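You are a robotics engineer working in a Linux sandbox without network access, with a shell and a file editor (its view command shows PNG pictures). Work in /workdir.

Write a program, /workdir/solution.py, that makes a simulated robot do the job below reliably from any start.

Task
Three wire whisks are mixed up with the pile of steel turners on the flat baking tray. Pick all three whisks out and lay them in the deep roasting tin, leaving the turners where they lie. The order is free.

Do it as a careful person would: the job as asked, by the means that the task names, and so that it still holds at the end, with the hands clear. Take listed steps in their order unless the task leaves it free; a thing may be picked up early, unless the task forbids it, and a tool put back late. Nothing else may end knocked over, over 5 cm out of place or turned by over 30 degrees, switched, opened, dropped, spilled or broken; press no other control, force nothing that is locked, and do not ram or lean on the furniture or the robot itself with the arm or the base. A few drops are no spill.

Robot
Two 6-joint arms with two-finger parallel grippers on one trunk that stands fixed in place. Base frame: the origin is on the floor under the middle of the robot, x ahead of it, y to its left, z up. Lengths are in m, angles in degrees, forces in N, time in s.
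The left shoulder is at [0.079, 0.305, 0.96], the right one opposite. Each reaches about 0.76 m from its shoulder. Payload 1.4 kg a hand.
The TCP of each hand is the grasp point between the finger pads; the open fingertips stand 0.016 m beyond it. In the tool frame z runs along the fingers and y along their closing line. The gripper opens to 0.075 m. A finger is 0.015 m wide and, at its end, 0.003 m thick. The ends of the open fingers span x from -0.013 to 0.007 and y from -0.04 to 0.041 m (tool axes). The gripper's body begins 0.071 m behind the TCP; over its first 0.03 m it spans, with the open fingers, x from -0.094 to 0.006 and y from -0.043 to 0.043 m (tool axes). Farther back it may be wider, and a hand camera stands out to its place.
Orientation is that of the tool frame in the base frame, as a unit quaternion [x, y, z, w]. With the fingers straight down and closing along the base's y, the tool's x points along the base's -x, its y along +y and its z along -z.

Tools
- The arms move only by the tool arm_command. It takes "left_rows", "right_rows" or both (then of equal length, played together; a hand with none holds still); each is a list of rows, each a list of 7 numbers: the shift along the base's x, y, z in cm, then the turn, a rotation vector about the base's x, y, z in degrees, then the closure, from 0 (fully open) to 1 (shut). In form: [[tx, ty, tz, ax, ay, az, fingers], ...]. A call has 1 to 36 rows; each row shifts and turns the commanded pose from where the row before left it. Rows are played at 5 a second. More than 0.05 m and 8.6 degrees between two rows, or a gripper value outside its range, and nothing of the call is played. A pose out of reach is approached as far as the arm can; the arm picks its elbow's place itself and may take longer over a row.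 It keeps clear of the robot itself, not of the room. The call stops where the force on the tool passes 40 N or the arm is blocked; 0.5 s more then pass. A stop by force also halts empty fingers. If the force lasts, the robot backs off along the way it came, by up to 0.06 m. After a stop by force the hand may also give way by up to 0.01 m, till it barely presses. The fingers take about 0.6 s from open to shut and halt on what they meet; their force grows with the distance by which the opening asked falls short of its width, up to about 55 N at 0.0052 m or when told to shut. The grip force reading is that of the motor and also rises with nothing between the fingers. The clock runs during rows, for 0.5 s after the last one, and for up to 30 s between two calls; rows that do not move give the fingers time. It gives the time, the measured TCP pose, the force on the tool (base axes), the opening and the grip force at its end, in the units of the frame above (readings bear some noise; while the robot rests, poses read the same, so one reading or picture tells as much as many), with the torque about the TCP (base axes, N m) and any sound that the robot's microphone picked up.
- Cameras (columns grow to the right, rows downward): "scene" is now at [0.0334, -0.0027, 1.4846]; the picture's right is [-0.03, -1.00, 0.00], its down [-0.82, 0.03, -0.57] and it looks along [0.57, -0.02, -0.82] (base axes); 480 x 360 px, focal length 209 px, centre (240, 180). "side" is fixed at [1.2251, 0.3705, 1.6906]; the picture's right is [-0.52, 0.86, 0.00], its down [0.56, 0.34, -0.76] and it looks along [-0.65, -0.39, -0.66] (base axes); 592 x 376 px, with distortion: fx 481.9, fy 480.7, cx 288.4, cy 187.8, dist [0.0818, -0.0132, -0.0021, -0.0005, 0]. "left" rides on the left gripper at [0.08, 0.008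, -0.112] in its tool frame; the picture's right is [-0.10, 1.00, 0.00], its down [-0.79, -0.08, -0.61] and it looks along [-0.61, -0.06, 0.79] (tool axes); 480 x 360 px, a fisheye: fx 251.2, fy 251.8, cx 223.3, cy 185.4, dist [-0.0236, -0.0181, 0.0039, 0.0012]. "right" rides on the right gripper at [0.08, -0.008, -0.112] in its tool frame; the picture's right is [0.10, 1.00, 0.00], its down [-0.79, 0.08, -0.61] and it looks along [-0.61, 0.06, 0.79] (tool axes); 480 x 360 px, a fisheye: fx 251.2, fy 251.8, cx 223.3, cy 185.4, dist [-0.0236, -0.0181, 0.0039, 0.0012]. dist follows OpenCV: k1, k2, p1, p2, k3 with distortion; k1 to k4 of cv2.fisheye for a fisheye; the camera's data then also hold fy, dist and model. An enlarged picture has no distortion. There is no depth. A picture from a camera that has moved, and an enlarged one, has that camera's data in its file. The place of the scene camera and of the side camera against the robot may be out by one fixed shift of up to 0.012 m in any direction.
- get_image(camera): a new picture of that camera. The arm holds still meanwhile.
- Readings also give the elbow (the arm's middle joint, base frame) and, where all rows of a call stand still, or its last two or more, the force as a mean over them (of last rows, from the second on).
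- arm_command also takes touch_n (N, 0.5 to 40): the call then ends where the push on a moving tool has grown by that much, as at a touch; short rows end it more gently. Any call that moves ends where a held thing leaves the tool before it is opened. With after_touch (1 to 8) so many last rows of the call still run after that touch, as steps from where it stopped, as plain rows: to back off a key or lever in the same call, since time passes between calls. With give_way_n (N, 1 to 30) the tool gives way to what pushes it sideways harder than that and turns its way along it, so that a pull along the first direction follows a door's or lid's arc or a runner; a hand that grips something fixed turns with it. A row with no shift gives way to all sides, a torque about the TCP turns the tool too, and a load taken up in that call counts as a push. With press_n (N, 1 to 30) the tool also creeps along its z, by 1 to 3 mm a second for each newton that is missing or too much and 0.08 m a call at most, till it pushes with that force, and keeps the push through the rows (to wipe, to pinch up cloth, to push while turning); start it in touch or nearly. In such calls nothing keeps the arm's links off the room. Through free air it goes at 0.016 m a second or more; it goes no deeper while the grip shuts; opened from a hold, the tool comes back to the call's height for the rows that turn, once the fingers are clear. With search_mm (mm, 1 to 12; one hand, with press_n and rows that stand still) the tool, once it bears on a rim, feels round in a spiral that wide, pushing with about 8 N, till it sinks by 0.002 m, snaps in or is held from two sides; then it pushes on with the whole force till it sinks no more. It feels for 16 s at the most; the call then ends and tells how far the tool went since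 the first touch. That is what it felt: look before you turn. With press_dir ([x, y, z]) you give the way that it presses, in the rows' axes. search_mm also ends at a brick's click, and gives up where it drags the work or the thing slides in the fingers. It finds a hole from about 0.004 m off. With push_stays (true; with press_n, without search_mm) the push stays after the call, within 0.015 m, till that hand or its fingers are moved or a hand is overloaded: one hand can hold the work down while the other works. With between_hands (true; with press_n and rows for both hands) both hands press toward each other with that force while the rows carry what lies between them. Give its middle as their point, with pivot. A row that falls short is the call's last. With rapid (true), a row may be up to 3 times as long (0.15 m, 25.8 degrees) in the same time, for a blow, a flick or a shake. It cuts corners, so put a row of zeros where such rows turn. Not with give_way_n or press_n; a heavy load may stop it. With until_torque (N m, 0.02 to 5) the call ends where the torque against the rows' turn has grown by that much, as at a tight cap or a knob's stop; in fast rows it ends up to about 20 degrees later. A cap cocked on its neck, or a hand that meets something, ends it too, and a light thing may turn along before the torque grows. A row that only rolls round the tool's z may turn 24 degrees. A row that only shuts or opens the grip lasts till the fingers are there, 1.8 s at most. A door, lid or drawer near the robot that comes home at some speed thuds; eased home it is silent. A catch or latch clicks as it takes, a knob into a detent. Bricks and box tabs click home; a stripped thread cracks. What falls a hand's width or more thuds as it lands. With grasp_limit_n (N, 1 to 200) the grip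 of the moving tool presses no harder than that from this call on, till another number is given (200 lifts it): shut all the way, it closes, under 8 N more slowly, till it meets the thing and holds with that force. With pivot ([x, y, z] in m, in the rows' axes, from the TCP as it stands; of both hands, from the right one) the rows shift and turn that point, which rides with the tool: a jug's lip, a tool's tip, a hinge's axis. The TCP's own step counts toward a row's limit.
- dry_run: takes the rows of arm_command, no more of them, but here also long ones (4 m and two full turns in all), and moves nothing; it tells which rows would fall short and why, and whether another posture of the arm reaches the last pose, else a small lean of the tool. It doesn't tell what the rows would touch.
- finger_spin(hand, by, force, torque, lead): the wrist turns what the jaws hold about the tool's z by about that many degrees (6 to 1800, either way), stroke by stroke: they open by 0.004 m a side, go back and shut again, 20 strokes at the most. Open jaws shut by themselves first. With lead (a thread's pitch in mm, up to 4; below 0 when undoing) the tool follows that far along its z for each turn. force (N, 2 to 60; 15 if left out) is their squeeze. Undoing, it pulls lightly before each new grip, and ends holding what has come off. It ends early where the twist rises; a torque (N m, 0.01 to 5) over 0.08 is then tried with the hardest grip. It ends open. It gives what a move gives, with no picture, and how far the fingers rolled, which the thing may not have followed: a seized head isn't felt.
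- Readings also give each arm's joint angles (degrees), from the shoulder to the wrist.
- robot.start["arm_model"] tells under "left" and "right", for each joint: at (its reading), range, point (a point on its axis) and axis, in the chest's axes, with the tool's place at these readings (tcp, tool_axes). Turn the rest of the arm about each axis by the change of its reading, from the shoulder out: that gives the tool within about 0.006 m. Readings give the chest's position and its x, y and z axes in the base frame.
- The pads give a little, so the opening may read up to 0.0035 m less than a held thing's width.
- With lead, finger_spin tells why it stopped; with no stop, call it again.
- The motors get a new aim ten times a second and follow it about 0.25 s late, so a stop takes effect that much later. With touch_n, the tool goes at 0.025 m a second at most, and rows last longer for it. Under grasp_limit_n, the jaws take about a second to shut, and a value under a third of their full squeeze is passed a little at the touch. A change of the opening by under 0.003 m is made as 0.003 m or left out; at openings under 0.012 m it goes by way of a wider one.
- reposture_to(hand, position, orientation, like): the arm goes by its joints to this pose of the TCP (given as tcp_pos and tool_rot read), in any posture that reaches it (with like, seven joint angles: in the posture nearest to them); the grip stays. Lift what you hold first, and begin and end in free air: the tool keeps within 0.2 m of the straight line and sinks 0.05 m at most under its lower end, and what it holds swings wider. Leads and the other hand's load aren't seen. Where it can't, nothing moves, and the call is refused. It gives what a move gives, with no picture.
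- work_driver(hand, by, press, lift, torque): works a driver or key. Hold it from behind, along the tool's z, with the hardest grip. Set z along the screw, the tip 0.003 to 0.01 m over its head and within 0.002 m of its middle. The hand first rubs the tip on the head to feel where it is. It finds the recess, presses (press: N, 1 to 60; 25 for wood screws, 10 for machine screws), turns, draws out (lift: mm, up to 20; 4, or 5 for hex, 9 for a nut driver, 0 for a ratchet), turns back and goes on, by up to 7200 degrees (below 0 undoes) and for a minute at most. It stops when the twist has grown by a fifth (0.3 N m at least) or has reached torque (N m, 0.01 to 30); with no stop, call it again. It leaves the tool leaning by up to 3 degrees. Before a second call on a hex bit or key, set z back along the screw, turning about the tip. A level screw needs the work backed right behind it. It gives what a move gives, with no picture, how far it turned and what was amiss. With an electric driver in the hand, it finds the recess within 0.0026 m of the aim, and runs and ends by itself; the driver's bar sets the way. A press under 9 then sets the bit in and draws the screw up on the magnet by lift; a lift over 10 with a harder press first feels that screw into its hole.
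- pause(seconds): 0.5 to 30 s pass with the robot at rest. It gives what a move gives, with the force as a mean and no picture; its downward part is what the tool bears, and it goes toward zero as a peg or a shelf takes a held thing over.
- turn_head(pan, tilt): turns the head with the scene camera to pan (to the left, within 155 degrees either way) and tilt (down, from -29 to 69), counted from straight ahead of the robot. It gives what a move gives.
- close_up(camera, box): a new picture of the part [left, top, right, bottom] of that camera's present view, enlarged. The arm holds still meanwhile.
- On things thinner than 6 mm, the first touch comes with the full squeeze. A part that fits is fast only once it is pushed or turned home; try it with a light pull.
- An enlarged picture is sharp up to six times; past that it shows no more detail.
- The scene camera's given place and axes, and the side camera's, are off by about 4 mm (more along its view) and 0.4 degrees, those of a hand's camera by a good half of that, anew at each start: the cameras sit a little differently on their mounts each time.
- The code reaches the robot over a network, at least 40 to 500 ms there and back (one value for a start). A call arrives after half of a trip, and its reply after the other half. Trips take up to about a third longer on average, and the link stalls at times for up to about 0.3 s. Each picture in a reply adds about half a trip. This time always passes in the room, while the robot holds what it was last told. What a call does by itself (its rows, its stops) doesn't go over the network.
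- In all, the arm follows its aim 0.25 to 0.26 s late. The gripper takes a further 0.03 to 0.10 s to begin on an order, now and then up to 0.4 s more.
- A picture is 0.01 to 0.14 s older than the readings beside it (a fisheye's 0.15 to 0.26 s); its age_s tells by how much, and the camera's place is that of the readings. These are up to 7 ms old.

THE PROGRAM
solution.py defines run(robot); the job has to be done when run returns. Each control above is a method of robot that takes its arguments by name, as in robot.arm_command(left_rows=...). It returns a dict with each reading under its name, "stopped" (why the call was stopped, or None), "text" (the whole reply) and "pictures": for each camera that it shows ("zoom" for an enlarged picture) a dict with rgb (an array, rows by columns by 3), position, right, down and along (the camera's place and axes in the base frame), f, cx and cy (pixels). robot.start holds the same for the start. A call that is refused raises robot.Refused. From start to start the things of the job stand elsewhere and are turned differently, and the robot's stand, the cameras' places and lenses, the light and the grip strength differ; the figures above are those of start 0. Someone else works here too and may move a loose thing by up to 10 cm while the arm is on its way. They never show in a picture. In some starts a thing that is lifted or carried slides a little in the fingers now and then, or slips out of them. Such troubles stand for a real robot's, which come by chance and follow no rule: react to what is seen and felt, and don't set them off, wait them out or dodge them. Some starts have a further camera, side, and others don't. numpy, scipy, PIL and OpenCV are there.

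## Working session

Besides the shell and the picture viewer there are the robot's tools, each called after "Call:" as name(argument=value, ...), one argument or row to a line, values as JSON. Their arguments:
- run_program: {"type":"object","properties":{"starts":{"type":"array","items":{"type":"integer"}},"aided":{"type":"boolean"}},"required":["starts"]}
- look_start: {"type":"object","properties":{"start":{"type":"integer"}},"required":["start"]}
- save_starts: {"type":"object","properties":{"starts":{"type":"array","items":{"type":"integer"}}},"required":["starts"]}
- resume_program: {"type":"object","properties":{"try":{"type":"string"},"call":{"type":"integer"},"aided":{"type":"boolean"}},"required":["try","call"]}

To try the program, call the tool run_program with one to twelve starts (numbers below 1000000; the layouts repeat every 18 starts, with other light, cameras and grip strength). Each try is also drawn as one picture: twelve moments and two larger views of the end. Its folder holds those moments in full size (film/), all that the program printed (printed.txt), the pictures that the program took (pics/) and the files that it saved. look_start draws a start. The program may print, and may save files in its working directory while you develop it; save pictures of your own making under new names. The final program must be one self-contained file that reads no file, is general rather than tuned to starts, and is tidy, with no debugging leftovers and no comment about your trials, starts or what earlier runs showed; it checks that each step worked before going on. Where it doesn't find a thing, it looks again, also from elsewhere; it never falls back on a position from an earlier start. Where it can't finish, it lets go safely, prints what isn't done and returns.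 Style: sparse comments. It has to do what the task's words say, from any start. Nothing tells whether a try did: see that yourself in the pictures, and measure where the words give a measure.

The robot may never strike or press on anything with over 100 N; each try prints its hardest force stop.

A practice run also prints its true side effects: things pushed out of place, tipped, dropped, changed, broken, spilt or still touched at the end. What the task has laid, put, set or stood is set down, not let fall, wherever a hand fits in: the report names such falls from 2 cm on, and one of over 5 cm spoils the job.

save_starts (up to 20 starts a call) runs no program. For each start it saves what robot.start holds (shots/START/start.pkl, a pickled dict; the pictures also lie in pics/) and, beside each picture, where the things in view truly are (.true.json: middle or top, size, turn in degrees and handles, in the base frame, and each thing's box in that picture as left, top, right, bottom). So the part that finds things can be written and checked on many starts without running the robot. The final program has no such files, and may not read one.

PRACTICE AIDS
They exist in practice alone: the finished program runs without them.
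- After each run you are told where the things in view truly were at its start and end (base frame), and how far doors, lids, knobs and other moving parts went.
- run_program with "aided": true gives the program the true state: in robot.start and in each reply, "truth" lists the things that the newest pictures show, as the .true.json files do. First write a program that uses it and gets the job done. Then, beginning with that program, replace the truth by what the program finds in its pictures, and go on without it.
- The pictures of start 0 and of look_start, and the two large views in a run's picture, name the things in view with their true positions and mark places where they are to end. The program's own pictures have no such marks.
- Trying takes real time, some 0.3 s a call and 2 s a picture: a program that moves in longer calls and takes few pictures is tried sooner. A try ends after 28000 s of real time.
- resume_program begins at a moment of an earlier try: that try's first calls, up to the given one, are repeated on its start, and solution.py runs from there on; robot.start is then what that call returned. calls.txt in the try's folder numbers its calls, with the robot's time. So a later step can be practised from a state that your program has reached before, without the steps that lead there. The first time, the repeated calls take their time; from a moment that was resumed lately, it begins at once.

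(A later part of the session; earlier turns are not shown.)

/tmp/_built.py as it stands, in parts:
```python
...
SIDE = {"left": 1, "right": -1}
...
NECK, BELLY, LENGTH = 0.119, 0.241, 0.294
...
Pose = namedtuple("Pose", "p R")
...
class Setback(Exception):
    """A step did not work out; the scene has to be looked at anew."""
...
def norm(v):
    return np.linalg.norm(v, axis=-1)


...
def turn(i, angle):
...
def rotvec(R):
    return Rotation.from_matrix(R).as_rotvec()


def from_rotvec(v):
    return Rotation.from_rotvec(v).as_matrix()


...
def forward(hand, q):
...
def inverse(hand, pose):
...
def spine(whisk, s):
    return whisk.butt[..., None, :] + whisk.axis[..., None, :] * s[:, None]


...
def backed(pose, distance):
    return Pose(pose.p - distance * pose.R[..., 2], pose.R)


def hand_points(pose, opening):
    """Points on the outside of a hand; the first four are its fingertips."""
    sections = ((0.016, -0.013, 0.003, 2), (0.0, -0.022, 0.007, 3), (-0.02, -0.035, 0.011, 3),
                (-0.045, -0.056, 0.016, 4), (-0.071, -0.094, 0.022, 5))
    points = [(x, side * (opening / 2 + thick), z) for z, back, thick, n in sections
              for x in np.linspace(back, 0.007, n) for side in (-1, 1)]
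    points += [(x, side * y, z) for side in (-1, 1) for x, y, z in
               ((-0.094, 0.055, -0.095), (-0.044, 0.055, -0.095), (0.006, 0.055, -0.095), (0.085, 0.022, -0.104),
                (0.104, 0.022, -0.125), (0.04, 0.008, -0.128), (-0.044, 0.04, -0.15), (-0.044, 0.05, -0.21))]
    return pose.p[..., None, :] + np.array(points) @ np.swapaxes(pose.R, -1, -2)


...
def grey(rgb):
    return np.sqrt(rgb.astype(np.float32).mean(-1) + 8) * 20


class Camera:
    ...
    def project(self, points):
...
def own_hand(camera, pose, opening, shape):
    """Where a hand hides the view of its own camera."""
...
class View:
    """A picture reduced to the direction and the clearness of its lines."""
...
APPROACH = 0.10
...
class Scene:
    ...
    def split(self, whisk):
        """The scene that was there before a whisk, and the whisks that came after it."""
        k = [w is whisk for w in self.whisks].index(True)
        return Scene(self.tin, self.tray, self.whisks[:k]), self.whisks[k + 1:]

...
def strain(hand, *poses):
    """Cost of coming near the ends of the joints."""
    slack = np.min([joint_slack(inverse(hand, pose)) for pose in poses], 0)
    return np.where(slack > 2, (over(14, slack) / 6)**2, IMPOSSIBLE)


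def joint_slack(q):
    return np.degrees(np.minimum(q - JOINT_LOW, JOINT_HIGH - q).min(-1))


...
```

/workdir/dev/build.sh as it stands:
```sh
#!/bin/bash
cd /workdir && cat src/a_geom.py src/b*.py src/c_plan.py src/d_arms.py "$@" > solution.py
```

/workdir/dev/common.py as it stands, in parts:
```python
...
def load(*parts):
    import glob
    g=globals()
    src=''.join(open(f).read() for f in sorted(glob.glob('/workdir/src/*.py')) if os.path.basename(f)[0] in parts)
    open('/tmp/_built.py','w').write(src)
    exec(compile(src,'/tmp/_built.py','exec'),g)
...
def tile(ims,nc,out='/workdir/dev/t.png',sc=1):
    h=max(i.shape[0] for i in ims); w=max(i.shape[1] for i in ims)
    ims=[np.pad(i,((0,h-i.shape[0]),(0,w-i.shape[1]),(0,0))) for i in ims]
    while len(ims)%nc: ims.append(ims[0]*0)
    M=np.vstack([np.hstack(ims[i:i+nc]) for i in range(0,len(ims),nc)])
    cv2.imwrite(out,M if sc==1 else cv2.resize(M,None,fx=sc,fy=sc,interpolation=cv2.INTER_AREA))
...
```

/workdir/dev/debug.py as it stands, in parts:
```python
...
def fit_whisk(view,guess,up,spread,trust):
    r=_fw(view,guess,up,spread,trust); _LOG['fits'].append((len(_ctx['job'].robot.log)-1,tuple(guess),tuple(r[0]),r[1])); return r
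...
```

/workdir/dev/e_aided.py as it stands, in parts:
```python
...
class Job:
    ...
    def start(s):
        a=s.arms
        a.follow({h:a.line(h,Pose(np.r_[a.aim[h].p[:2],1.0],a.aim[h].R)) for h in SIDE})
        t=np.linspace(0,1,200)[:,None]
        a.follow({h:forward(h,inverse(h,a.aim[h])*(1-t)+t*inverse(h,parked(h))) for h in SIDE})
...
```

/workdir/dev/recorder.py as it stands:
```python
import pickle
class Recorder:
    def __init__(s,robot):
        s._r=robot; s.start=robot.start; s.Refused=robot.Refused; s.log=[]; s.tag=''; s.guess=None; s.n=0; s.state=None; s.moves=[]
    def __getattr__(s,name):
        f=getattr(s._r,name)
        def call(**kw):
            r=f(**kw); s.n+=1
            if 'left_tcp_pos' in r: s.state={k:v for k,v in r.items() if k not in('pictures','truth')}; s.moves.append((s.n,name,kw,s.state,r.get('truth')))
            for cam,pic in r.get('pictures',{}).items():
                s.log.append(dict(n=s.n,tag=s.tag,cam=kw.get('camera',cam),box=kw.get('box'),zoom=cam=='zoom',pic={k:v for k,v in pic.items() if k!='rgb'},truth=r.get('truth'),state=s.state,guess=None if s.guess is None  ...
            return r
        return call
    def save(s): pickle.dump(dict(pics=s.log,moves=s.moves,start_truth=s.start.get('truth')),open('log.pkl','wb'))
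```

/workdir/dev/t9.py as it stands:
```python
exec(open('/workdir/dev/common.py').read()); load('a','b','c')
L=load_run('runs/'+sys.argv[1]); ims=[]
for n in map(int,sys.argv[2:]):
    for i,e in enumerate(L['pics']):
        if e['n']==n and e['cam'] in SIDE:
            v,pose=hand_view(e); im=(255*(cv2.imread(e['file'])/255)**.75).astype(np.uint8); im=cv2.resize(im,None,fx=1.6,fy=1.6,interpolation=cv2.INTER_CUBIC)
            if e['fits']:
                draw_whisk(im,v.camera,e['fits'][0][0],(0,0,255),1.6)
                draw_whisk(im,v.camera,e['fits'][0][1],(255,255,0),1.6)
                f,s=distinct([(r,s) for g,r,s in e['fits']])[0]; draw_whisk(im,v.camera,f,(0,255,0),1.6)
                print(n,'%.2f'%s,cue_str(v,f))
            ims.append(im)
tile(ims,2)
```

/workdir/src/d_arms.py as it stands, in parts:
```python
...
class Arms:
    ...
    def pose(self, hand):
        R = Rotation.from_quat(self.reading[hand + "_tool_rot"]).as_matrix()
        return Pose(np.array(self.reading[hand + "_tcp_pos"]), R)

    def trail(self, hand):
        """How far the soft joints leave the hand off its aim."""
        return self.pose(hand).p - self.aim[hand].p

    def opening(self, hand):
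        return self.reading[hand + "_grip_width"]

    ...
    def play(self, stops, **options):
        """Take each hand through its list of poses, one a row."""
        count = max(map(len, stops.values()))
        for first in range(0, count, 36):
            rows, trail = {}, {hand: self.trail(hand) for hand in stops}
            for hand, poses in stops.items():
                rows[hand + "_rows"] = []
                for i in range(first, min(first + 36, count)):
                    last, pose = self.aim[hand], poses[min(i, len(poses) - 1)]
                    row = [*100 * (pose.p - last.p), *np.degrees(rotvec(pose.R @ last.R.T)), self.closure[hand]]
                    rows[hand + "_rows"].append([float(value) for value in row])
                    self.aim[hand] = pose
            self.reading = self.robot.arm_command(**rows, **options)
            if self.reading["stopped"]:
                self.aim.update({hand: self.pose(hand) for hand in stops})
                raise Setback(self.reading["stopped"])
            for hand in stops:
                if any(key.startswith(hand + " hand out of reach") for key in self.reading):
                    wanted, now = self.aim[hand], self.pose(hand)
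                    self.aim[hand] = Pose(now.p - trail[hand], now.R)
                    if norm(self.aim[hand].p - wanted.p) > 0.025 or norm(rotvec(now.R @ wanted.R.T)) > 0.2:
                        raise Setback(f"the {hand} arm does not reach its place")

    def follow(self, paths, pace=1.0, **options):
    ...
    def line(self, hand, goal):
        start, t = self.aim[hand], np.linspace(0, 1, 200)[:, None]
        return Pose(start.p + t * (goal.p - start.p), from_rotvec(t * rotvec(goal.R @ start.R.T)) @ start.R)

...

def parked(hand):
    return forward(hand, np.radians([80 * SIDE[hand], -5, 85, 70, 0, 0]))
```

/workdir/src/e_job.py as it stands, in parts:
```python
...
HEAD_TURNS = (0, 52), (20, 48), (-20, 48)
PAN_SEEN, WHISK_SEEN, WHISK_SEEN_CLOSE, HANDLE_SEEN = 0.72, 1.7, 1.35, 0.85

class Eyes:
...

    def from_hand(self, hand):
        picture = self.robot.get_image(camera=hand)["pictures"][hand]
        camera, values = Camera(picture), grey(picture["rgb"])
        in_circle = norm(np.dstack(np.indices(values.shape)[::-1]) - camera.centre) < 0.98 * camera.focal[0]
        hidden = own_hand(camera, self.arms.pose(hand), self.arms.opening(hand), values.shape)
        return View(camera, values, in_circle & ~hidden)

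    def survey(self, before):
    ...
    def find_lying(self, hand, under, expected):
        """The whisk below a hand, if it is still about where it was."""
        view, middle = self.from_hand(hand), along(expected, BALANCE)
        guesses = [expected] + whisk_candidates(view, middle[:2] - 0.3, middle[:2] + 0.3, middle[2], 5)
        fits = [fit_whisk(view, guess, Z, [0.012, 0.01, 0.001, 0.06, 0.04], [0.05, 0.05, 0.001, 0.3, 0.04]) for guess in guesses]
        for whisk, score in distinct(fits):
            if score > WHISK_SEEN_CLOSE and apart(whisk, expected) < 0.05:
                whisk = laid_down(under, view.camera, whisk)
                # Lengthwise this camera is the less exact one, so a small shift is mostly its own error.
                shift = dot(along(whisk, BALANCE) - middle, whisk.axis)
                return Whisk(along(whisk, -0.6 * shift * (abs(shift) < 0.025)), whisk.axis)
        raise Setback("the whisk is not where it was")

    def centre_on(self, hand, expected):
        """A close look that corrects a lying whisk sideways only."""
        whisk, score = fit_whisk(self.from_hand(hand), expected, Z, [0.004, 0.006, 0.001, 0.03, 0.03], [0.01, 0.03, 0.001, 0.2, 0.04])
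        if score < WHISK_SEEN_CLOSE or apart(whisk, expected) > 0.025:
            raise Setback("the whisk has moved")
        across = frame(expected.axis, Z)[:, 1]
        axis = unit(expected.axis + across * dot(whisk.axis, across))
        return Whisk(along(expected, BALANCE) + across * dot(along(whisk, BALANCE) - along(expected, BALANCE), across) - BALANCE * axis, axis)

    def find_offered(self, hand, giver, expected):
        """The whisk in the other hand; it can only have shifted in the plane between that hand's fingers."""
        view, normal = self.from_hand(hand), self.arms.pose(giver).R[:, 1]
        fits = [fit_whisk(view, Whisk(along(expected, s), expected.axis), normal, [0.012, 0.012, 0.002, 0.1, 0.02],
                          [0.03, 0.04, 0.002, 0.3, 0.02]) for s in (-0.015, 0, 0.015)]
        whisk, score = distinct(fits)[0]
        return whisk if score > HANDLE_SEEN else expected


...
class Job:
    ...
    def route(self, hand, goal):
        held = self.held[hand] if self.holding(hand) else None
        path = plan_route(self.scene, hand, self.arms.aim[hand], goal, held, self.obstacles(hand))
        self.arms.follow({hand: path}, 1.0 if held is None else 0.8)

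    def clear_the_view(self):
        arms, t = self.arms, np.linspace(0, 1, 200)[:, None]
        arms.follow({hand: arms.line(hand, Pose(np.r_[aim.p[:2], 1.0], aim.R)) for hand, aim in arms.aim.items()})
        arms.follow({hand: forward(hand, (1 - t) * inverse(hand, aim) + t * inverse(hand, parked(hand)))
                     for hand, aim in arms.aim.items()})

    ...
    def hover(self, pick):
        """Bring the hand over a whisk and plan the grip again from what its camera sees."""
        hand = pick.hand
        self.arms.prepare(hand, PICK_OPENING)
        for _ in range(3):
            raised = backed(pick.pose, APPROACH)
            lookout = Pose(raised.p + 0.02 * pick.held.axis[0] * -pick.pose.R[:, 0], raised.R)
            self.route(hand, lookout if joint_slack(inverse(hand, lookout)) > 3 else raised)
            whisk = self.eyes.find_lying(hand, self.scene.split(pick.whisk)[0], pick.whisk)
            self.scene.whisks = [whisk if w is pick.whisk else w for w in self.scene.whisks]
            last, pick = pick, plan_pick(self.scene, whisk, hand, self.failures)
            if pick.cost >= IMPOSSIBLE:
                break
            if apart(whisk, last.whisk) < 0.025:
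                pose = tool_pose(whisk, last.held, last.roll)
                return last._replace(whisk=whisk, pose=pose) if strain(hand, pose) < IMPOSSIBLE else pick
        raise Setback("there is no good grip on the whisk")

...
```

```bash
cd /workdir && for s in 18 20 21 22 23 26 27 28 29 30; do echo "== $s"; grep -E "lying|centre|offered" runs/010_start$s/events.txt | cut -c1-170; done
```

```text
== 18
t27 c16 lying left (0.399 0.283 0.895 y-88 t4) d12 [1.85, 1.78, 1.22, 1.15] TRUE (0.394 0.278 0.896 y-86)
t31 c18 centre (0.396 0.283 0.895 y-88 t4) d4 [1.75]
t84 c47 lying left (0.501 0.258 0.896 y-93 t6) d11 [1.88, 1.7, 1.47, 1.46] TRUE (0.495 0.255 0.900 y-90)
t89 c49 centre (0.500 0.258 0.896 y-92 t6) d5 [1.8]
t110 c55 offered (0.532 0.035 0.982 y19 t1) exp (0.521 0.024 0.980 y16 t-2) s0.079 [1.2] TRUE (0.534 0.036 0.968 y14)
t113 c57 offered (0.524 0.029 0.980 y17 t-1) exp (0.532 0.035 0.982 y19 t1) s0.088 [1.22] TRUE (0.534 0.036 0.968 y14)
t169 c87 lying left (0.596 0.281 0.895 y-88 t4) d11 [1.62, 1.55, 1.36, 1.24] TRUE (0.591 0.277 0.895 y-87)
t173 c89 centre (0.593 0.280 0.895 y-88 t4) d3 [1.72]
t195 c95 offered (0.532 0.032 0.980 y21 t-2) exp (0.522 0.024 0.982 y16 t-1) s0.081 [1.25] TRUE (0.532 0.035 0.967 y16)
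t198 c97 offered (0.532 0.033 0.981 y22 t-2) exp (0.532 0.032 0.980 y21 t-2) s0.081 [1.14] TRUE (0.532 0.035 0.967 y16)
== 20
t32 c14 lying left (0.371 0.266 0.896 y-85 t5) d6 [1.9, 1.73, 1.53, 1.3] TRUE (0.369 0.270 0.896 y-86)
t36 c16 centre (0.371 0.266 0.896 y-85 t5) d0 [1.69]
t102 c45 lying left (0.472 0.245 0.895 y-90 t5) d7 [1.78, 1.74, 1.37, 1.15] TRUE (0.473 0.247 0.900 y-90)
t106 c47 centre (0.473 0.245 0.895 y-91 t5) d1 [1.75]
t130 c53 offered (0.497 0.013 0.980 y14 t-4) exp (0.521 0.024 0.982 y16 t-1) s0.119 [1.3] TRUE (0.519 0.030 0.980 y11)
t133 c55 offered (0.515 0.020 0.981 y15 t-3) exp (0.497 0.013 0.980 y14 t-4) s0.100 [1.14] TRUE (0.519 0.029 0.980 y11)
t206 c86 lying left (0.564 0.267 0.896 y-85 t5) d4 [1.56, 1.4, 1.37, 1.13] TRUE (0.564 0.268 0.895 y-86)
t211 c88 centre (0.564 0.267 0.896 y-85 t5) d1 [1.45]
t235 c94 offered (0.517 0.014 0.976 y13 t-5) exp (0.522 0.025 0.984 y16 t-1) s0.099 [1.42] TRUE (0.520 0.027 0.976 y11)
t238 c96 offered (0.510 0.014 0.976 y13 t-5) exp (0.517 0.014 0.976 y13 t-5) s0.106 [1.49] TRUE (0.520 0.027 0.976 y11)
== 21
t27 c14 lying left (0.639 0.103 0.898 y-87 t3) d10 [1.57, 1.45, 1.41, 1.28] TRUE (0.641 0.098 0.895 y-87)
t31 c16 centre_on RAISED the whisk has moved [np.float64(1.28)]
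t64 c30 lying left (0.549 0.079 0.895 y-93 t5) d3 [1.55, 1.52, 1.23, 1.17] TRUE (0.547 0.076 0.900 y-90)
t70 c32 centre (0.549 0.079 0.895 y-93 t5) d0 [1.54]
t129 c61 lying right (0.445 0.109 0.899 y-85 t3) d12 [1.73, 1.59, 1.24, 1.21] TRUE (0.444 0.099 0.896 y-86)
t133 c63 centre (0.443 0.109 0.899 y-87 t3) d5 [1.68]
t188 c90 lying left (0.639 0.098 0.895 y-88 t5) d3 [1.57, 1.52, 1.31] TRUE (0.641 0.098 0.895 y-87)
t192 c92 centre (0.637 0.098 0.895 y-89 t5) d1 [1.58]
t216 c99 offered (0.524 0.003 0.980 y2 t-3) exp (0.526 0.005 0.982 y1 t-2) s0.062 [1.77] TRUE (0.527 -0.002 0.969 y-7)
t219 c101 offered (0.517 0.001 0.981 y3 t-4) exp (0.524 0.003 0.980 y2 t-3) s0.069 [1.65] TRUE (0.527 -0.002 0.969 y-7)
== 22
t24 c16 lying left (0.395 0.226 0.895 y-82 t5) d8 [1.69, 1.6, 1.4, 1.23] TRUE (0.393 0.226 0.896 y-86)
t28 c18 centre (0.394 0.225 0.895 y-82 t5) d1 [1.7]
t48 c24 offered (0.511 0.004 0.976 y20 t-0) exp (0.522 0.023 0.983 y16 t-1) s0.109 [1.26] TRUE (0.520 0.019 0.982 y13)
t50 c26 offered (0.516 0.003 0.975 y20 t-0) exp (0.511 0.004 0.976 y20 t-0) s0.105 [1.43] TRUE (0.519 0.018 0.982 y13)
t101 c57 lying left (0.496 0.203 0.895 y-88 t4) d4 [1.77, 1.71, 1.47, 1.36] TRUE (0.496 0.203 0.900 y-90)
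t104 c59 centre (0.495 0.203 0.895 y-88 t4) d2 [1.76]
t125 c65 offered (0.510 0.010 0.979 y19 t-1) exp (0.522 0.024 0.983 y16 t-1) s0.109 [1.21] TRUE (0.517 0.025 0.983 y13)
t127 c67 offered (0.512 0.012 0.977 y19 t-1) exp (0.510 0.010 0.979 y19 t-1) s0.107 [1.27] TRUE (0.517 0.025 0.983 y13)
t179 c98 lying left (0.589 0.225 0.896 y-83 t5) d9 [1.59, 1.59, 1.55, 1.06] TRUE (0.591 0.225 0.895 y-87)
t183 c100 centre (0.589 0.225 0.896 y-82 t5) d3 [1.57]
t204 c107 offered (0.519 0.012 0.979 y20 t1) exp (0.526 0.024 0.983 y16 t-1) s0.103 [1.09] TRUE (0.524 0.026 0.980 y14)
t206 c109 offered (0.520 0.009 0.973 y19 t-1) exp (0.519 0.012 0.979 y20 t1) s0.103 [1.27] TRUE (0.524 0.026 0.980 y14)
== 23
t28 c14 lying left (0.391 0.306 0.896 y-92 t5) d13 [1.6, 1.36, 1.07, 0.9] TRUE (0.394 0.306 0.896 y-86)
t31 c16 centre (0.394 0.305 0.896 y-92 t5) d3 [1.69]
t52 c22 offered (0.521 0.019 0.983 y10 t-5) exp (0.523 0.023 0.987 y16 t-1) s0.095 [1.06] TRUE (0.521 0.032 0.986 y12)
t54 c24 offered (0.530 0.027 0.979 y12 t-7) exp (0.521 0.019 0.983 y10 t-5) s0.084 [1.33] TRUE (0.521 0.032 0.985 y12)
t107 c54 lying left (0.493 0.284 0.895 y-97 t5) d7 [1.61, 1.39, 1.31] TRUE (0.496 0.283 0.900 y-90)
t112 c56 centre (0.495 0.284 0.895 y-96 t5) d2 [1.61]
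t133 c62 offered (0.512 0.021 0.982 y7 t-6) exp (0.520 0.023 0.982 y16 t-1) s0.102 [1.25] TRUE (0.519 0.035 0.982 y10)
t136 c64 offered (0.526 0.029 0.977 y11 t-8) exp (0.512 0.021 0.982 y7 t-6) s0.087 [1.12] TRUE (0.519 0.035 0.982 y10)
t193 c95 lying left (0.586 0.304 0.895 y-93 t5) d10 [1.57, 1.52, 1.51, 0.79] TRUE (0.591 0.305 0.895 y-87)
t198 c97 centre (0.588 0.304 0.895 y-92 t5) d3 [1.44]
t220 c103 offered (0.524 0.017 0.981 y9 t-5) exp (0.523 0.024 0.986 y16 t-1) s0.093 [1.22] TRUE (0.524 0.028 0.980 y11)
t222 c105 offered (0.520 0.021 0.978 y12 t-7) exp (0.524 0.017 0.981 y9 t-5) s0.096 [1.31] TRUE (0.524 0.028 0.980 y11)
== 26
t27 c14 lying left (0.386 0.272 0.895 y-86 t5) d2 [1.63, 1.53, 1.3, 1.19] TRUE (0.394 0.265 0.896 y-86)
t32 c16 centre (0.390 0.272 0.895 y-85 t5) d3 [1.75]
t52 c22 offered (0.519 0.012 0.981 y16 t-2) exp (0.522 0.023 0.985 y16 t-1) s0.099 [1.51] TRUE (0.523 0.022 0.989 y12)
t54 c24 offered (0.516 0.012 0.980 y17 t-4) exp (0.519 0.012 0.981 y16 t-2) s0.102 [1.73] TRUE (0.523 0.022 0.989 y12)
t108 c54 lying left (0.490 0.248 0.896 y-91 t5) d5 [1.68, 1.43, 1.43, 1.34] TRUE (0.495 0.242 0.900 y-90)
t113 c56 centre (0.490 0.248 0.896 y-91 t5) d1 [1.66]
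t134 c62 offered (0.515 0.017 0.974 y14 t-4) exp (0.520 0.025 0.979 y16 t-2) s0.100 [1.29] TRUE (0.520 0.027 0.985 y10)
t136 c64 offered (0.507 0.016 0.974 y14 t-4) exp (0.515 0.017 0.974 y14 t-4) s0.107 [1.37] TRUE (0.520 0.027 0.985 y10)
t185 c95 lying left (0.582 0.270 0.895 y-86 t5) d2 [1.57, 1.49, 1.42, 1.2] TRUE (0.591 0.264 0.895 y-87)
t189 c97 centre (0.584 0.270 0.895 y-86 t5) d2 [1.42]
t209 c103 offered (0.519 0.012 0.981 y16 t-2) exp (0.522 0.024 0.984 y16 t-1) s0.099 [1.5] TRUE (0.524 0.022 0.985 y12)
t212 c105 offered (0.516 0.010 0.976 y17 t-4) exp (0.519 0.012 0.981 y16 t-2) s0.103 [1.7] TRUE (0.524 0.022 0.985 y12)
== 27
t27 c16 lying left (0.451 0.293 0.896 y-86 t5) d13 [1.78, 1.61, 1.52, 1.09] TRUE (0.443 0.294 0.896 y-86)
t30 c18 centre (0.448 0.293 0.896 y-86 t5) d2 [1.49]
t50 c24 offered (0.524 0.025 0.984 y15 t-3) exp (0.522 0.024 0.983 y16 t-1) s0.090 [1.1] TRUE (0.529 0.033 0.970 y13)
t52 c26 offered (0.520 0.024 0.983 y16 t-3) exp (0.524 0.025 0.984 y15 t-3) s0.094 [1.06] TRUE (0.529 0.033 0.970 y13)
t102 c57 lying left (0.555 0.269 0.896 y-92 t5) d13 [1.68, 1.51, 1.45, 1.34] TRUE (0.547 0.271 0.900 y-90)
t106 c59 centre (0.550 0.269 0.896 y-91 t5) d8 [1.61]
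t127 c65 offered (0.525 0.033 0.981 y12 t-4) exp (0.521 0.025 0.981 y16 t-1) s0.088 [1.19] TRUE (0.525 0.039 0.967 y10)
t130 c67 offered (0.525 0.031 0.977 y12 t-5) exp (0.525 0.033 0.981 y12 t-4) s0.088 [1.2] TRUE (0.525 0.039 0.967 y10)
t184 c98 lying left (0.653 0.291 0.895 y-87 t5) d18 [1.63, 1.6, 1.53] TRUE (0.641 0.293 0.895 y-87)
t189 c100 centre (0.647 0.290 0.895 y-87 t5) d5 [1.72]
t211 c107 offered (0.514 0.024 0.987 y14 t-3) exp (0.523 0.023 0.989 y16 t-1) s0.101 [1.15] TRUE (0.527 0.034 0.972 y12)
t213 c109 offered (0.512 0.022 0.985 y14 t-3) exp (0.514 0.024 0.987 y14 t-3) s0.104 [1.03] TRUE (0.527 0.033 0.971 y12)
== 28
t30 c16 lying left (0.580 0.461 0.895 y-89 t5) d22 [1.57, 1.5, 1.31, 0.8] TRUE (0.590 0.457 0.895 y-87)
t33 c18 centre (0.585 0.461 0.895 y-87 t5) d4 [1.65]
t89 c49 lying left (0.391 0.462 0.895 y-87 t5) d13 [1.62, 1.43, 1.09] TRUE (0.394 0.458 0.896 y-86)
t94 c51 centre (0.393 0.462 0.895 y-87 t5) d2 [1.6]
t155 c83 lying left (0.490 0.442 0.895 y-93 t5) d21 [1.53, 1.36, 1.34] TRUE (0.495 0.435 0.900 y-90)
t158 c85 centre (0.492 0.442 0.895 y-93 t5) d3 [1.66]
== 29
t34 c17 lying right (0.403 0.114 0.894 y-83 t5) d12 [1.64, 1.18, 0.93] TRUE (0.403 0.120 0.896 y-86)
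t39 c19 centre (0.407 0.114 0.894 y-86 t5) d10 [1.51]
t108 c51 lying right (0.508 0.096 0.895 y-89 t5) d12 [1.77, 1.24, 1.03, 1.02] TRUE (0.507 0.097 0.900 y-90)
t113 c53 centre (0.512 0.096 0.895 y-89 t5) d4 [1.79]
t178 c84 lying left (0.594 0.124 0.896 y-89 t5) d8 [1.51, 1.39, 1.24, 1.11] TRUE (0.601 0.119 0.895 y-87)
t183 c86 centre (0.594 0.124 0.896 y-90 t5) d4 [1.43]
t206 c92 offered (0.514 0.014 0.982 y12 t-5) exp (0.522 0.022 0.987 y16 t-1) s0.101 [1.43] TRUE (0.519 0.018 0.985 y6)
t209 c94 offered (0.520 0.015 0.980 y13 t-5) exp (0.514 0.014 0.982 y12 t-5) s0.096 [1.45] TRUE (0.519 0.018 0.985 y6)
== 30
t29 c16 lying left (0.400 0.075 0.895 y-85 t5) d5 [1.72, 1.65, 1.17, 1.07] TRUE (0.394 0.081 0.896 y-86)
t33 c18 centre (0.397 0.074 0.895 y-84 t5) d6 [1.55]
t71 c39 lying right (0.379 0.116 0.898 y-102 t3) d13 [1.96, 1.96, 1.71, 0.84] TRUE (0.373 0.112 0.895 y-99)
t75 c41 centre (0.377 0.117 0.898 y-102 t3) d3 [2.03]
t124 c71 lying left (0.503 0.053 0.896 y-89 t5) d10 [1.76, 1.65, 1.31, 1.24] TRUE (0.495 0.058 0.900 y-90)
t128 c73 centre (0.500 0.053 0.896 y-89 t5) d5 [1.81]
t148 c79 offered (0.518 0.021 0.987 y13 t-2) exp (0.522 0.020 0.987 y15 t-1) s0.097 [1.12] TRUE (0.528 0.033 0.977 y9)
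t150 c81 offered (0.524 0.027 0.986 y14 t-3) exp (0.518 0.021 0.987 y13 t-2) s0.090 [1.32] TRUE (0.528 0.033 0.977 y9)
t203 c113 lying left (0.599 0.080 0.895 y-84 t4) d4 [1.47, 1.43, 1.4, 1.17] TRUE (0.591 0.080 0.895 y-87)
t207 c115 centre (0.595 0.080 0.895 y-84 t4) d4 [1.63]
t228 c122 offered (0.528 0.026 0.973 y19 t-2) exp (0.523 0.021 0.974 y16 t-2) s0.086 [1.33] TRUE (0.529 0.034 0.961 y14)
t231 c124 offered (0.523 0.026 0.971 y20 t-3) exp (0.528 0.026 0.973 y19 t-2) s0.091 [1.35] TRUE (0.529 0.034 0.961 y14)
```

```bash
cd /workdir && python3 dev/t9.py 010_start19 93 109 141 189; python3 - <<'E'
import pickle,glob
for f in sorted(glob.glob('/workdir/shots/*/start.pkl'),key=lambda f:int(f.split('/')[-2])):
    s=pickle.load(open(f,'rb')); print(f.split('/')[-2],s['left_tcp_pos'],s['left_tool_rot'],s['right_tcp_pos'],s['right_tool_rot'])
E
```

```text
93 1.30 78 39 14 42  9 40 14 40 10 30 12
109 1.27 50 35 14 54 14 45 12 40 10 30 16
141 1.34 80 46 17 51 -4 41 15 40 10 33 13
189 1.41 82 35  5 49 12 44 17 22  0 50 11
0 [0.294, 0.3767, 0.8849] [0.005, 1.0, -0.001, 0.004] [0.3072, -0.2977, 0.8845] [-0.006, 1.0, 0.004, 0.003]
1 [0.3929, 0.3028, 0.8901] [0.0, 1.0, 0.003, -0.01] [0.3973, -0.2977, 0.8855] [-0.004, 1.0, 0.003, 0.002]
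2 [0.306, 0.2986, 0.8845] [0.003, 1.0, -0.003, 0.001] [0.3062, -0.3017, 0.8842] [-0.001, 1.0, -0.003, 0.001]
3 [0.3972, 0.2977, 0.8867] [0.006, 1.0, -0.001, 0.0] [0.3991, -0.2994, 0.8859] [-0.005, 1.0, -0.003, 0.005]
4 [0.2917, 0.3773, 0.8855] [-0.002, 1.0, 0.003, -0.001] [0.3942, -0.3006, 0.8851] [-0.001, 1.0, 0.004, -0.006]
5 [0.2932, 0.3756, 0.8844] [0.005, 1.0, -0.004, 0.003] [0.3061, -0.3016, 0.8842] [0.0, 1.0, 0.0, 0.001]
7 [0.1881, 0.6193, 0.8872] [-0.002, 1.0, 0.002, 0.004] [0.399, -0.3027, 0.8852] [-0.001, 1.0, -0.003, 0.004]
8 [0.2907, 0.3751, 0.8872] [0.005, 1.0, -0.003, -0.003] [0.305, -0.3024, 0.8845] [0.0, 1.0, -0.002, -0.002]
9 [0.3079, 0.3028, 0.8864] [0.0, 1.0, 0.004, 0.005] [0.3977, -0.3029, 0.8851] [0.001, 1.0, -0.004, 0.003]
10 [0.2992, 0.2461, 0.8855] [0.0, 1.0, 0.003, 0.001] [0.3972, -0.2986, 0.8852] [-0.003, 1.0, 0.003, 0.001]
11 [0.2979, 0.2469, 0.8838] [0.0, 1.0, 0.003, -0.002] [0.3053, -0.3002, 0.8841] [-0.005, 1.0, -0.003, 0.0]
12 [0.3984, 0.2993, 0.8863] [0.006, 1.0, 0.004, 0.004] [0.3977, -0.2986, 0.8851] [-0.004, 1.0, 0.003, 0.002]
13 [0.3965, 0.3007, 0.8876] [0.0, 1.0, -0.003, -0.001] [0.3987, -0.3012, 0.8866] [-0.002, 1.0, -0.003, 0.005]
14 [0.2933, 0.3782, 0.8865] [0.005, 1.0, 0.004, 0.003] [0.4983, -0.2969, 0.8862] [-0.005, 1.0, 0.001, 0.004]
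15 [0.3067, 0.2996, 0.8851] [0.004, 1.0, 0.003, 0.003] [0.3069, -0.2977, 0.8844] [-0.004, 1.0, 0.004, 0.003]
16 [0.3787, 0.4091, 0.8854] [0.005, 1.0, 0.003, 0.001] [0.3964, -0.2989, 0.8847] [-0.005, 1.0, -0.002, -0.001]
17 [0.3793, 0.4097, 0.8877] [-0.002, 1.0, 0.005, 0.004] [0.3989, -0.3029, 0.8861] [0.001, 1.0, -0.003, 0.004]
```

View /workdir/dev/t.png

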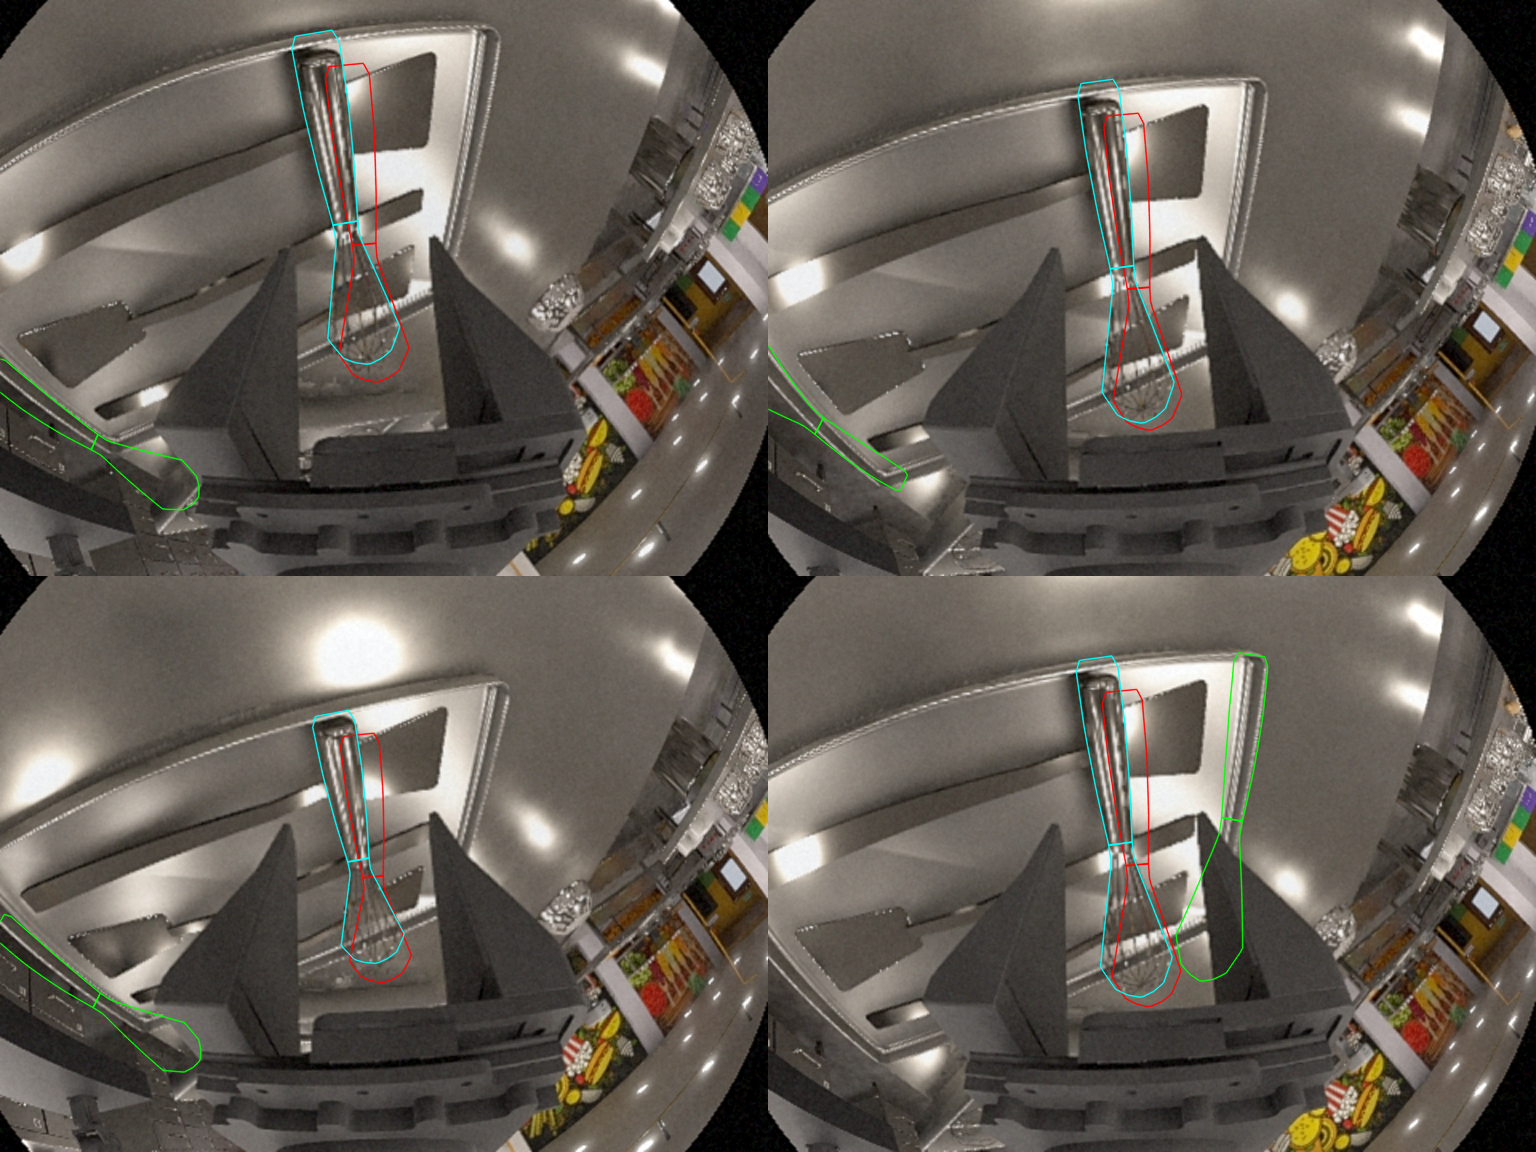

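```bash
cd /workdir && sed -n 88,95p runs/010_start19/calls.txt; cat > solution.py <<'E'
def run(robot):
    for box in ([120,0,360,180],[80,10,400,250],[150,10,290,250],[0,0,480,360],[240,100,480,280]):
        p=robot.close_up(camera='left',box=box)['pictures']['zoom']
        print(box,p['rgb'].shape,{k:v for k,v in p.items() if k!='rgb'})
    p=robot.get_image(camera='left')['pictures']['left']
    print({k:v for k,v in p.items() if k!='rgb'})
E
```

```text
88 148.9 s close_up
89 149.1 s close_up
90 149.3 s close_up
91 149.5 s close_up
92 164.7 s arm_command
93 164.8 s get_image
94 168.7 s arm_command
95 175.9 s arm_command
```

Call:
resume_program(
  try="010_start19",
  call=92,
  aided=true,
)

```text
start 19: the program ran to its end; ended at 166 s after 6 calls; force stops 0; side effects: none; picture: runs/011_start19/film.png
truly, at the start (base frame, m): whisk middle [0.641, 0.101, 0.895], turned -87.0 degrees; sheet top [0.542, -0.331, 0.864], turned -45.0 degrees; whisk middle [0.549, 0.093, 0.9], turned -90.0 degrees; whisk middle [0.444, 0.102, 0.896], turned -86.0 degrees; roasting tin middle [0.542, -0.331, 0.885], turned -45.0 degrees; turner middle [0.555, 0.192, 0.87], turned 0.0 degrees; turner middle [0.555, 0.102, 0.87], turned -180.0 degrees; baking tray middle [0.565, 0.103, 0.87], turned 0.0 degrees; turner middle [0.555, 0.012, 0.87], turned 0.0 degrees
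truly, at the end (base frame, m): whisk middle [0.641, 0.101, 0.895], turned -87.0 degrees; sheet top [0.542, -0.331, 0.864], turned -45.0 degrees; whisk middle [0.567, -0.307, 0.878], turned -35.0 degrees; whisk middle [0.452, -0.376, 0.888], turned 135.0 degrees; turner middle [0.555, 0.192, 0.87], turned 0.0 degrees; baking tray middle [0.565, 0.103, 0.87], turned 0.0 degrees; turner middle [0.555, 0.102, 0.87], turned -180.0 degrees; turner middle [0.555, 0.012, 0.87], turned 0.0 degrees
[120, 0, 360, 180] (480, 480, 3) {'position': array([0.5517, 0.3091, 1.0644]), 'right': array([ 0.897 , -0.0026,  0.442 ]), 'down': array([-0.3427, -0.6357,  0.6917]), 'along': array([ 0.2792, -0.7719, -0.5712]), 'f': 343.6, 'cx': 196.7, 'cy': 434.9, 'age_s': 0.236}
[80, 10, 400, 250] (480, 480, 3) {'position': array([0.5517, 0.3091, 1.0644]), 'right': array([ 0.897 , -0.0026,  0.442 ]), 'down': array([-0.3427, -0.6356,  0.6917]), 'along': array([ 0.2792, -0.7719, -0.5712]), 'f': 236.2, 'cx': 200.0, 'cy': 339.6, 'age_s': 0.236}
[150, 10, 290, 250] (480, 480, 3) {'position': array([0.5517, 0.3091, 1.0644]), 'right': array([ 0.897 , -0.0026,  0.442 ]), 'down': array([-0.3428, -0.6356,  0.6917]), 'along': array([ 0.2792, -0.772 , -0.5712]), 'f': 411.7, 'cx': 247.3, 'cy': 368.1, 'age_s': 0.259}
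[0, 0, 480, 360] (480, 480, 3) {'position': array([0.5517, 0.3091, 1.0644]), 'right': array([ 0.897 , -0.0027,  0.442 ]), 'down': array([-0.3428, -0.6356,  0.6917]), 'along': array([ 0.2792, -0.772 , -0.5711]), 'f': 111.9, 'cx': 239.8, 'cy': 239.8, 'age_s': 0.259}
[240, 100, 480, 280] (480, 480, 3) {'position': array([0.5517, 0.3091, 1.0644]), 'right': array([ 0.897 , -0.0027,  0.442 ]), 'down': array([-0.3428, -0.6356,  0.6917]), 'along': array([ 0.2792, -0.772 , -0.5711]), 'f': 111.9, 'cx': 239.8, 'cy': 239.8, 'age_s': 0.259}
{'position': array([0.5517, 0.3091, 1.0644]), 'right': array([ 0.897 , -0.0027,  0.442 ]), 'down': array([-0.3428, -0.6356,  0.6917]), 'along': array([ 0.2791, -0.772 , -0.5711]), 'f': 251.2, 'cx': 223.3, 'cy': 185.4, 'fy': 251.8, 'dist': array([-0.0236, -0.0181,  0.0039,  0.0012]), 'model': 'fisheye', 'age_s': 0.249}
```

```bash
cd /workdir && ls runs/011_start19/pics/*.png; python3 - <<'E'
exec(open('/workdir/dev/common.py').read()); load('a','b','c')
import glob
F=sorted(glob.glob('runs/011_start19/pics/*zoom*.png'))[:3]+sorted(glob.glob('runs/011_start19/pics/*left.png'))[-1:]
tile([cv2.resize((255*(cv2.imread(f)/255)**.75).astype(np.uint8),None,fx=1.4,fy=1.4,interpolation=cv2.INTER_CUBIC) for f in F],2)
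E
```

```text
runs/011_start19/pics/110_zoom.png
runs/011_start19/pics/111_zoom.png
runs/011_start19/pics/112_zoom.png
runs/011_start19/pics/113_zoom.png
runs/011_start19/pics/114_zoom.png
runs/011_start19/pics/115_left.png
```

View /workdir/dev/t.png

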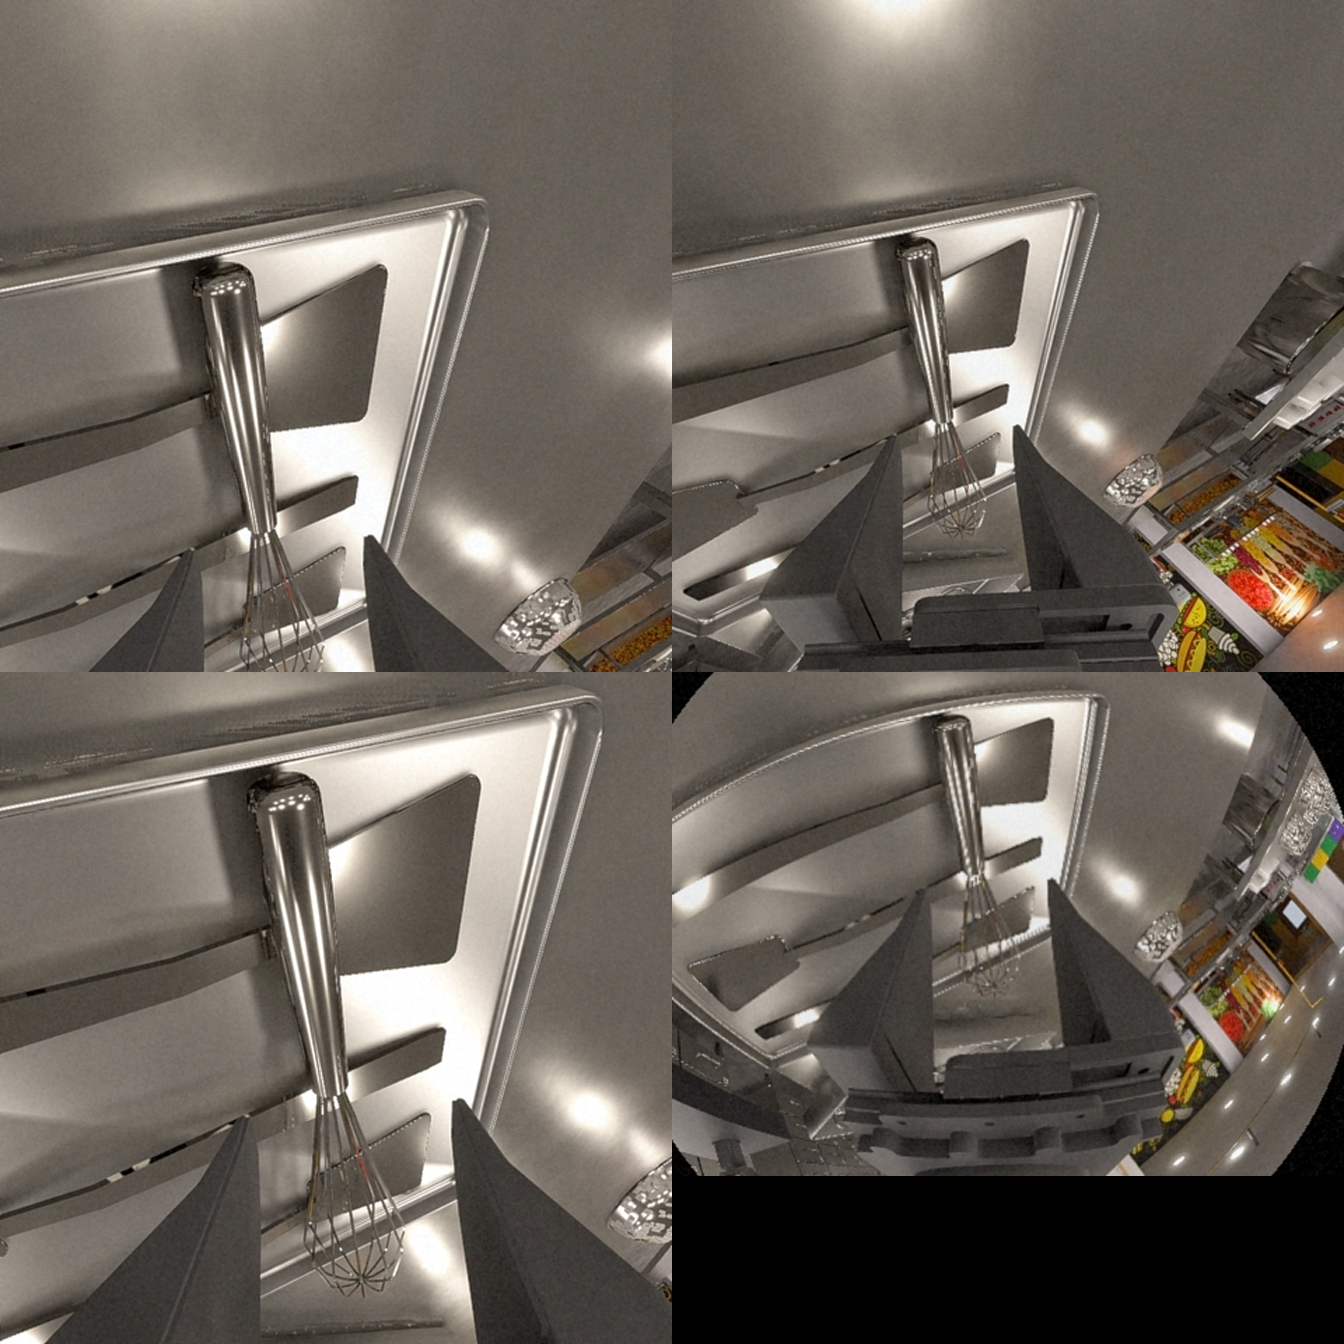

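```bash
cd /workdir && cat > dev/sub.py <<'E'
def sub(f,a,b):
    f='/workdir/src/'+[x for x in __import__('os').listdir('/workdir/src') if x.startswith(f)][0]
    s=open(f).read(); assert s.count(a)==1,(f,a,s.count(a)); open(f,'w').write(s.replace(a,b))
E
python3 - <<'E'
exec(open('/workdir/dev/sub.py').read())
sub('d','''            for hand in stops:
                if any(key.startswith(hand + " hand out of reach") for key in self.reading):
                    wanted, now = self.aim[hand], self.pose(hand)
                    self.aim[hand] = Pose(now.p - trail[hand], now.R)
                    if norm(self.aim[hand].p - wanted.p) > 0.025 or norm(rotvec(now.R @ wanted.R.T)) > 0.2:
                        raise Setback(f"the {hand} arm does not reach its place")
''','''            if any("out of reach" in key for key in self.reading):
                self.aim.update({hand: Pose(self.pose(hand).p - trail[hand], self.pose(hand).R) for hand in stops})
                if all(alike(self.aim[hand], poses[-1], 0.025, 12) for hand, poses in stops.items()):
                    return
                raise Setback("the arm does not reach its place")
''')
sub('a','''def hand_points(''','''def alike(a, b, distance, degrees):
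    return norm(a.p - b.p) < distance and norm(rotvec(a.R @ b.R.T)) < np.radians(degrees)


def hand_points(''')
sub('d','''def parked(hand):
''','''def raised(hand, pose):
    """The pose high over a hand's place, with the fingers leaning away from the robot as far as that needs."""
    across = turn(2, inverse(hand, pose)[0]) @ Y
    poses = Pose(np.r_[pose.p[:2], max(pose.p[2], 1.0)], from_rotvec(np.outer(np.radians([0, -15, -30, -45]), across)) @ pose.R)
    return Pose(poses.p, poses.R[strain(hand, poses).argmin()])


def parked(hand):
''')
sub('e','''arms.line(hand, Pose(np.r_[aim.p[:2], 1.0], aim.R))''','''arms.line(hand, raised(hand, aim))''')
sub('e','''    def from_hand(self, hand):
        picture = self.robot.get_image(camera=hand)["pictures"][hand]
        camera, values = Camera(picture), grey(picture["rgb"])
        in_circle = norm(np.dstack(np.indices(values.shape)[::-1]) - camera.centre) < 0.98 * camera.focal[0]
        hidden = own_hand(camera, self.arms.pose(hand), self.arms.opening(hand), values.shape)
        return View(camera, values, in_circle & ~hidden)
''','''    def from_hand(self, hand, whisk):
        whole = self.robot.get_image(camera=hand)["pictures"][hand]
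        size = np.array(whole["rgb"].shape[1::-1])
        uv = Camera(whole).project(spine(whisk, np.linspace(-0.025, LENGTH + 0.025, 12)))
        uv = np.clip(uv, size / 2 - 165, size / 2 + 165)
        box = np.clip([uv.min(0) - 15, uv.max(0) + 15], 0, size)
        picture = self.robot.close_up(camera=hand, box=box.ravel().tolist())["pictures"]["zoom"]
        camera, values = Camera(picture), grey(picture["rgb"])
        return View(camera, values, ~own_hand(camera, self.arms.pose(hand), self.arms.opening(hand), values.shape))
''')
sub('e','''view, middle = self.from_hand(hand), along''','''view, middle = self.from_hand(hand, expected), along''')
sub('e','''fit_whisk(self.from_hand(hand), expected''','''fit_whisk(self.from_hand(hand, expected), expected''')
sub('e','''view, normal = self.from_hand(hand),''','''view, normal = self.from_hand(hand, expected),''')
sub('e','''0.72, 1.7, 1.35, 0.85''','''0.72, 1.7, 1.0, 0.85''')
sub('e','''            raised = backed(pick.pose, APPROACH)
            lookout = Pose(raised.p + 0.02 * pick.held.axis[0] * -pick.pose.R[:, 0], raised.R)
            self.route(hand, lookout if joint_slack(inverse(hand, lookout)) > 3 else raised)''','''            above = backed(pick.pose, APPROACH)
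            lookout = Pose(above.p + 0.02 * pick.held.axis[0] * -pick.pose.R[:, 0], above.R)
            self.route(hand, lookout if joint_slack(inverse(hand, lookout)) > 3 else above)''')
exec(open('/workdir/dev/common.py').read()); load('a','b','c','d')
import glob
for f in sorted(glob.glob('/workdir/shots/*/start.pkl'),key=lambda f:int(f.split('/')[-2])):
    s=pickle.load(open(f,'rb')); A=Arms(type('R',(),dict(start=s)))
    out=[]
    for h in SIDE:
        g=raised(h,A.aim[h]); q=inverse(h,A.line(h,g)); t=np.linspace(0,1,50)[:,None]; P=forward(h,(1-t)*q[-1]+t*inverse(h,parked(h)))
        out+=[h,'lean %.0f'%np.degrees(norm(rotvec(g.R@A.aim[h].R.T))),'slack %.0f'%joint_slack(q).min(),'low %.3f'%hand_points(P,.075)[...,2].min()]
    print(f.split('/')[-2],*out)
E
sed -i 's/    ok=~own_hand(cam,pose,e\[.state.\]\[h+._grip_width.\],(360,480))&.*/    ok=~own_hand(cam,pose,e["state"][h+"_grip_width"],p["rgb"].shape[:2])/' dev/common.py; grep -n "ok=" dev/common.py; dev/build.sh src/e_job.py dev/recorder.py dev/debug.py; python3 -c "import solution"
```

```text
0 left lean 15 slack 22 low 0.980 right lean 15 slack 22 low 0.982
1 left lean 15 slack 20 low 0.983 right lean 15 slack 22 low 0.983
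2 left lean 15 slack 22 low 0.983 right lean 15 slack 22 low 0.982
3 left lean 15 slack 21 low 0.983 right lean 15 slack 22 low 0.982
4 left lean 15 slack 21 low 0.980 right lean 15 slack 21 low 0.983
5 left lean 15 slack 22 low 0.980 right lean 15 slack 22 low 0.983
7 left lean 15 slack 24 low 0.974 right lean 15 slack 22 low 0.982
8 left lean 15 slack 21 low 0.980 right lean 15 slack 21 low 0.983
9 left lean 15 slack 22 low 0.982 right lean 15 slack 22 low 0.982
10 left lean 15 slack 21 low 0.981 right lean 15 slack 22 low 0.983
11 left lean 15 slack 21 low 0.981 right lean 15 slack 21 low 0.982
12 left lean 15 slack 22 low 0.982 right lean 15 slack 22 low 0.983
13 left lean 15 slack 21 low 0.983 right lean 15 slack 22 low 0.982
14 left lean 15 slack 22 low 0.980 right lean 30 slack 11 low 0.983
15 left lean 15 slack 22 low 0.982 right lean 15 slack 22 low 0.982
16 left lean 15 slack 22 low 0.979 right lean 15 slack 21 low 0.983
17 left lean 15 slack 22 low 0.979 right lean 15 slack 22 low 0.982
50:    ok=~own_hand(cam,pose,e["state"][h+"_grip_width"],p["rgb"].shape[:2])
```

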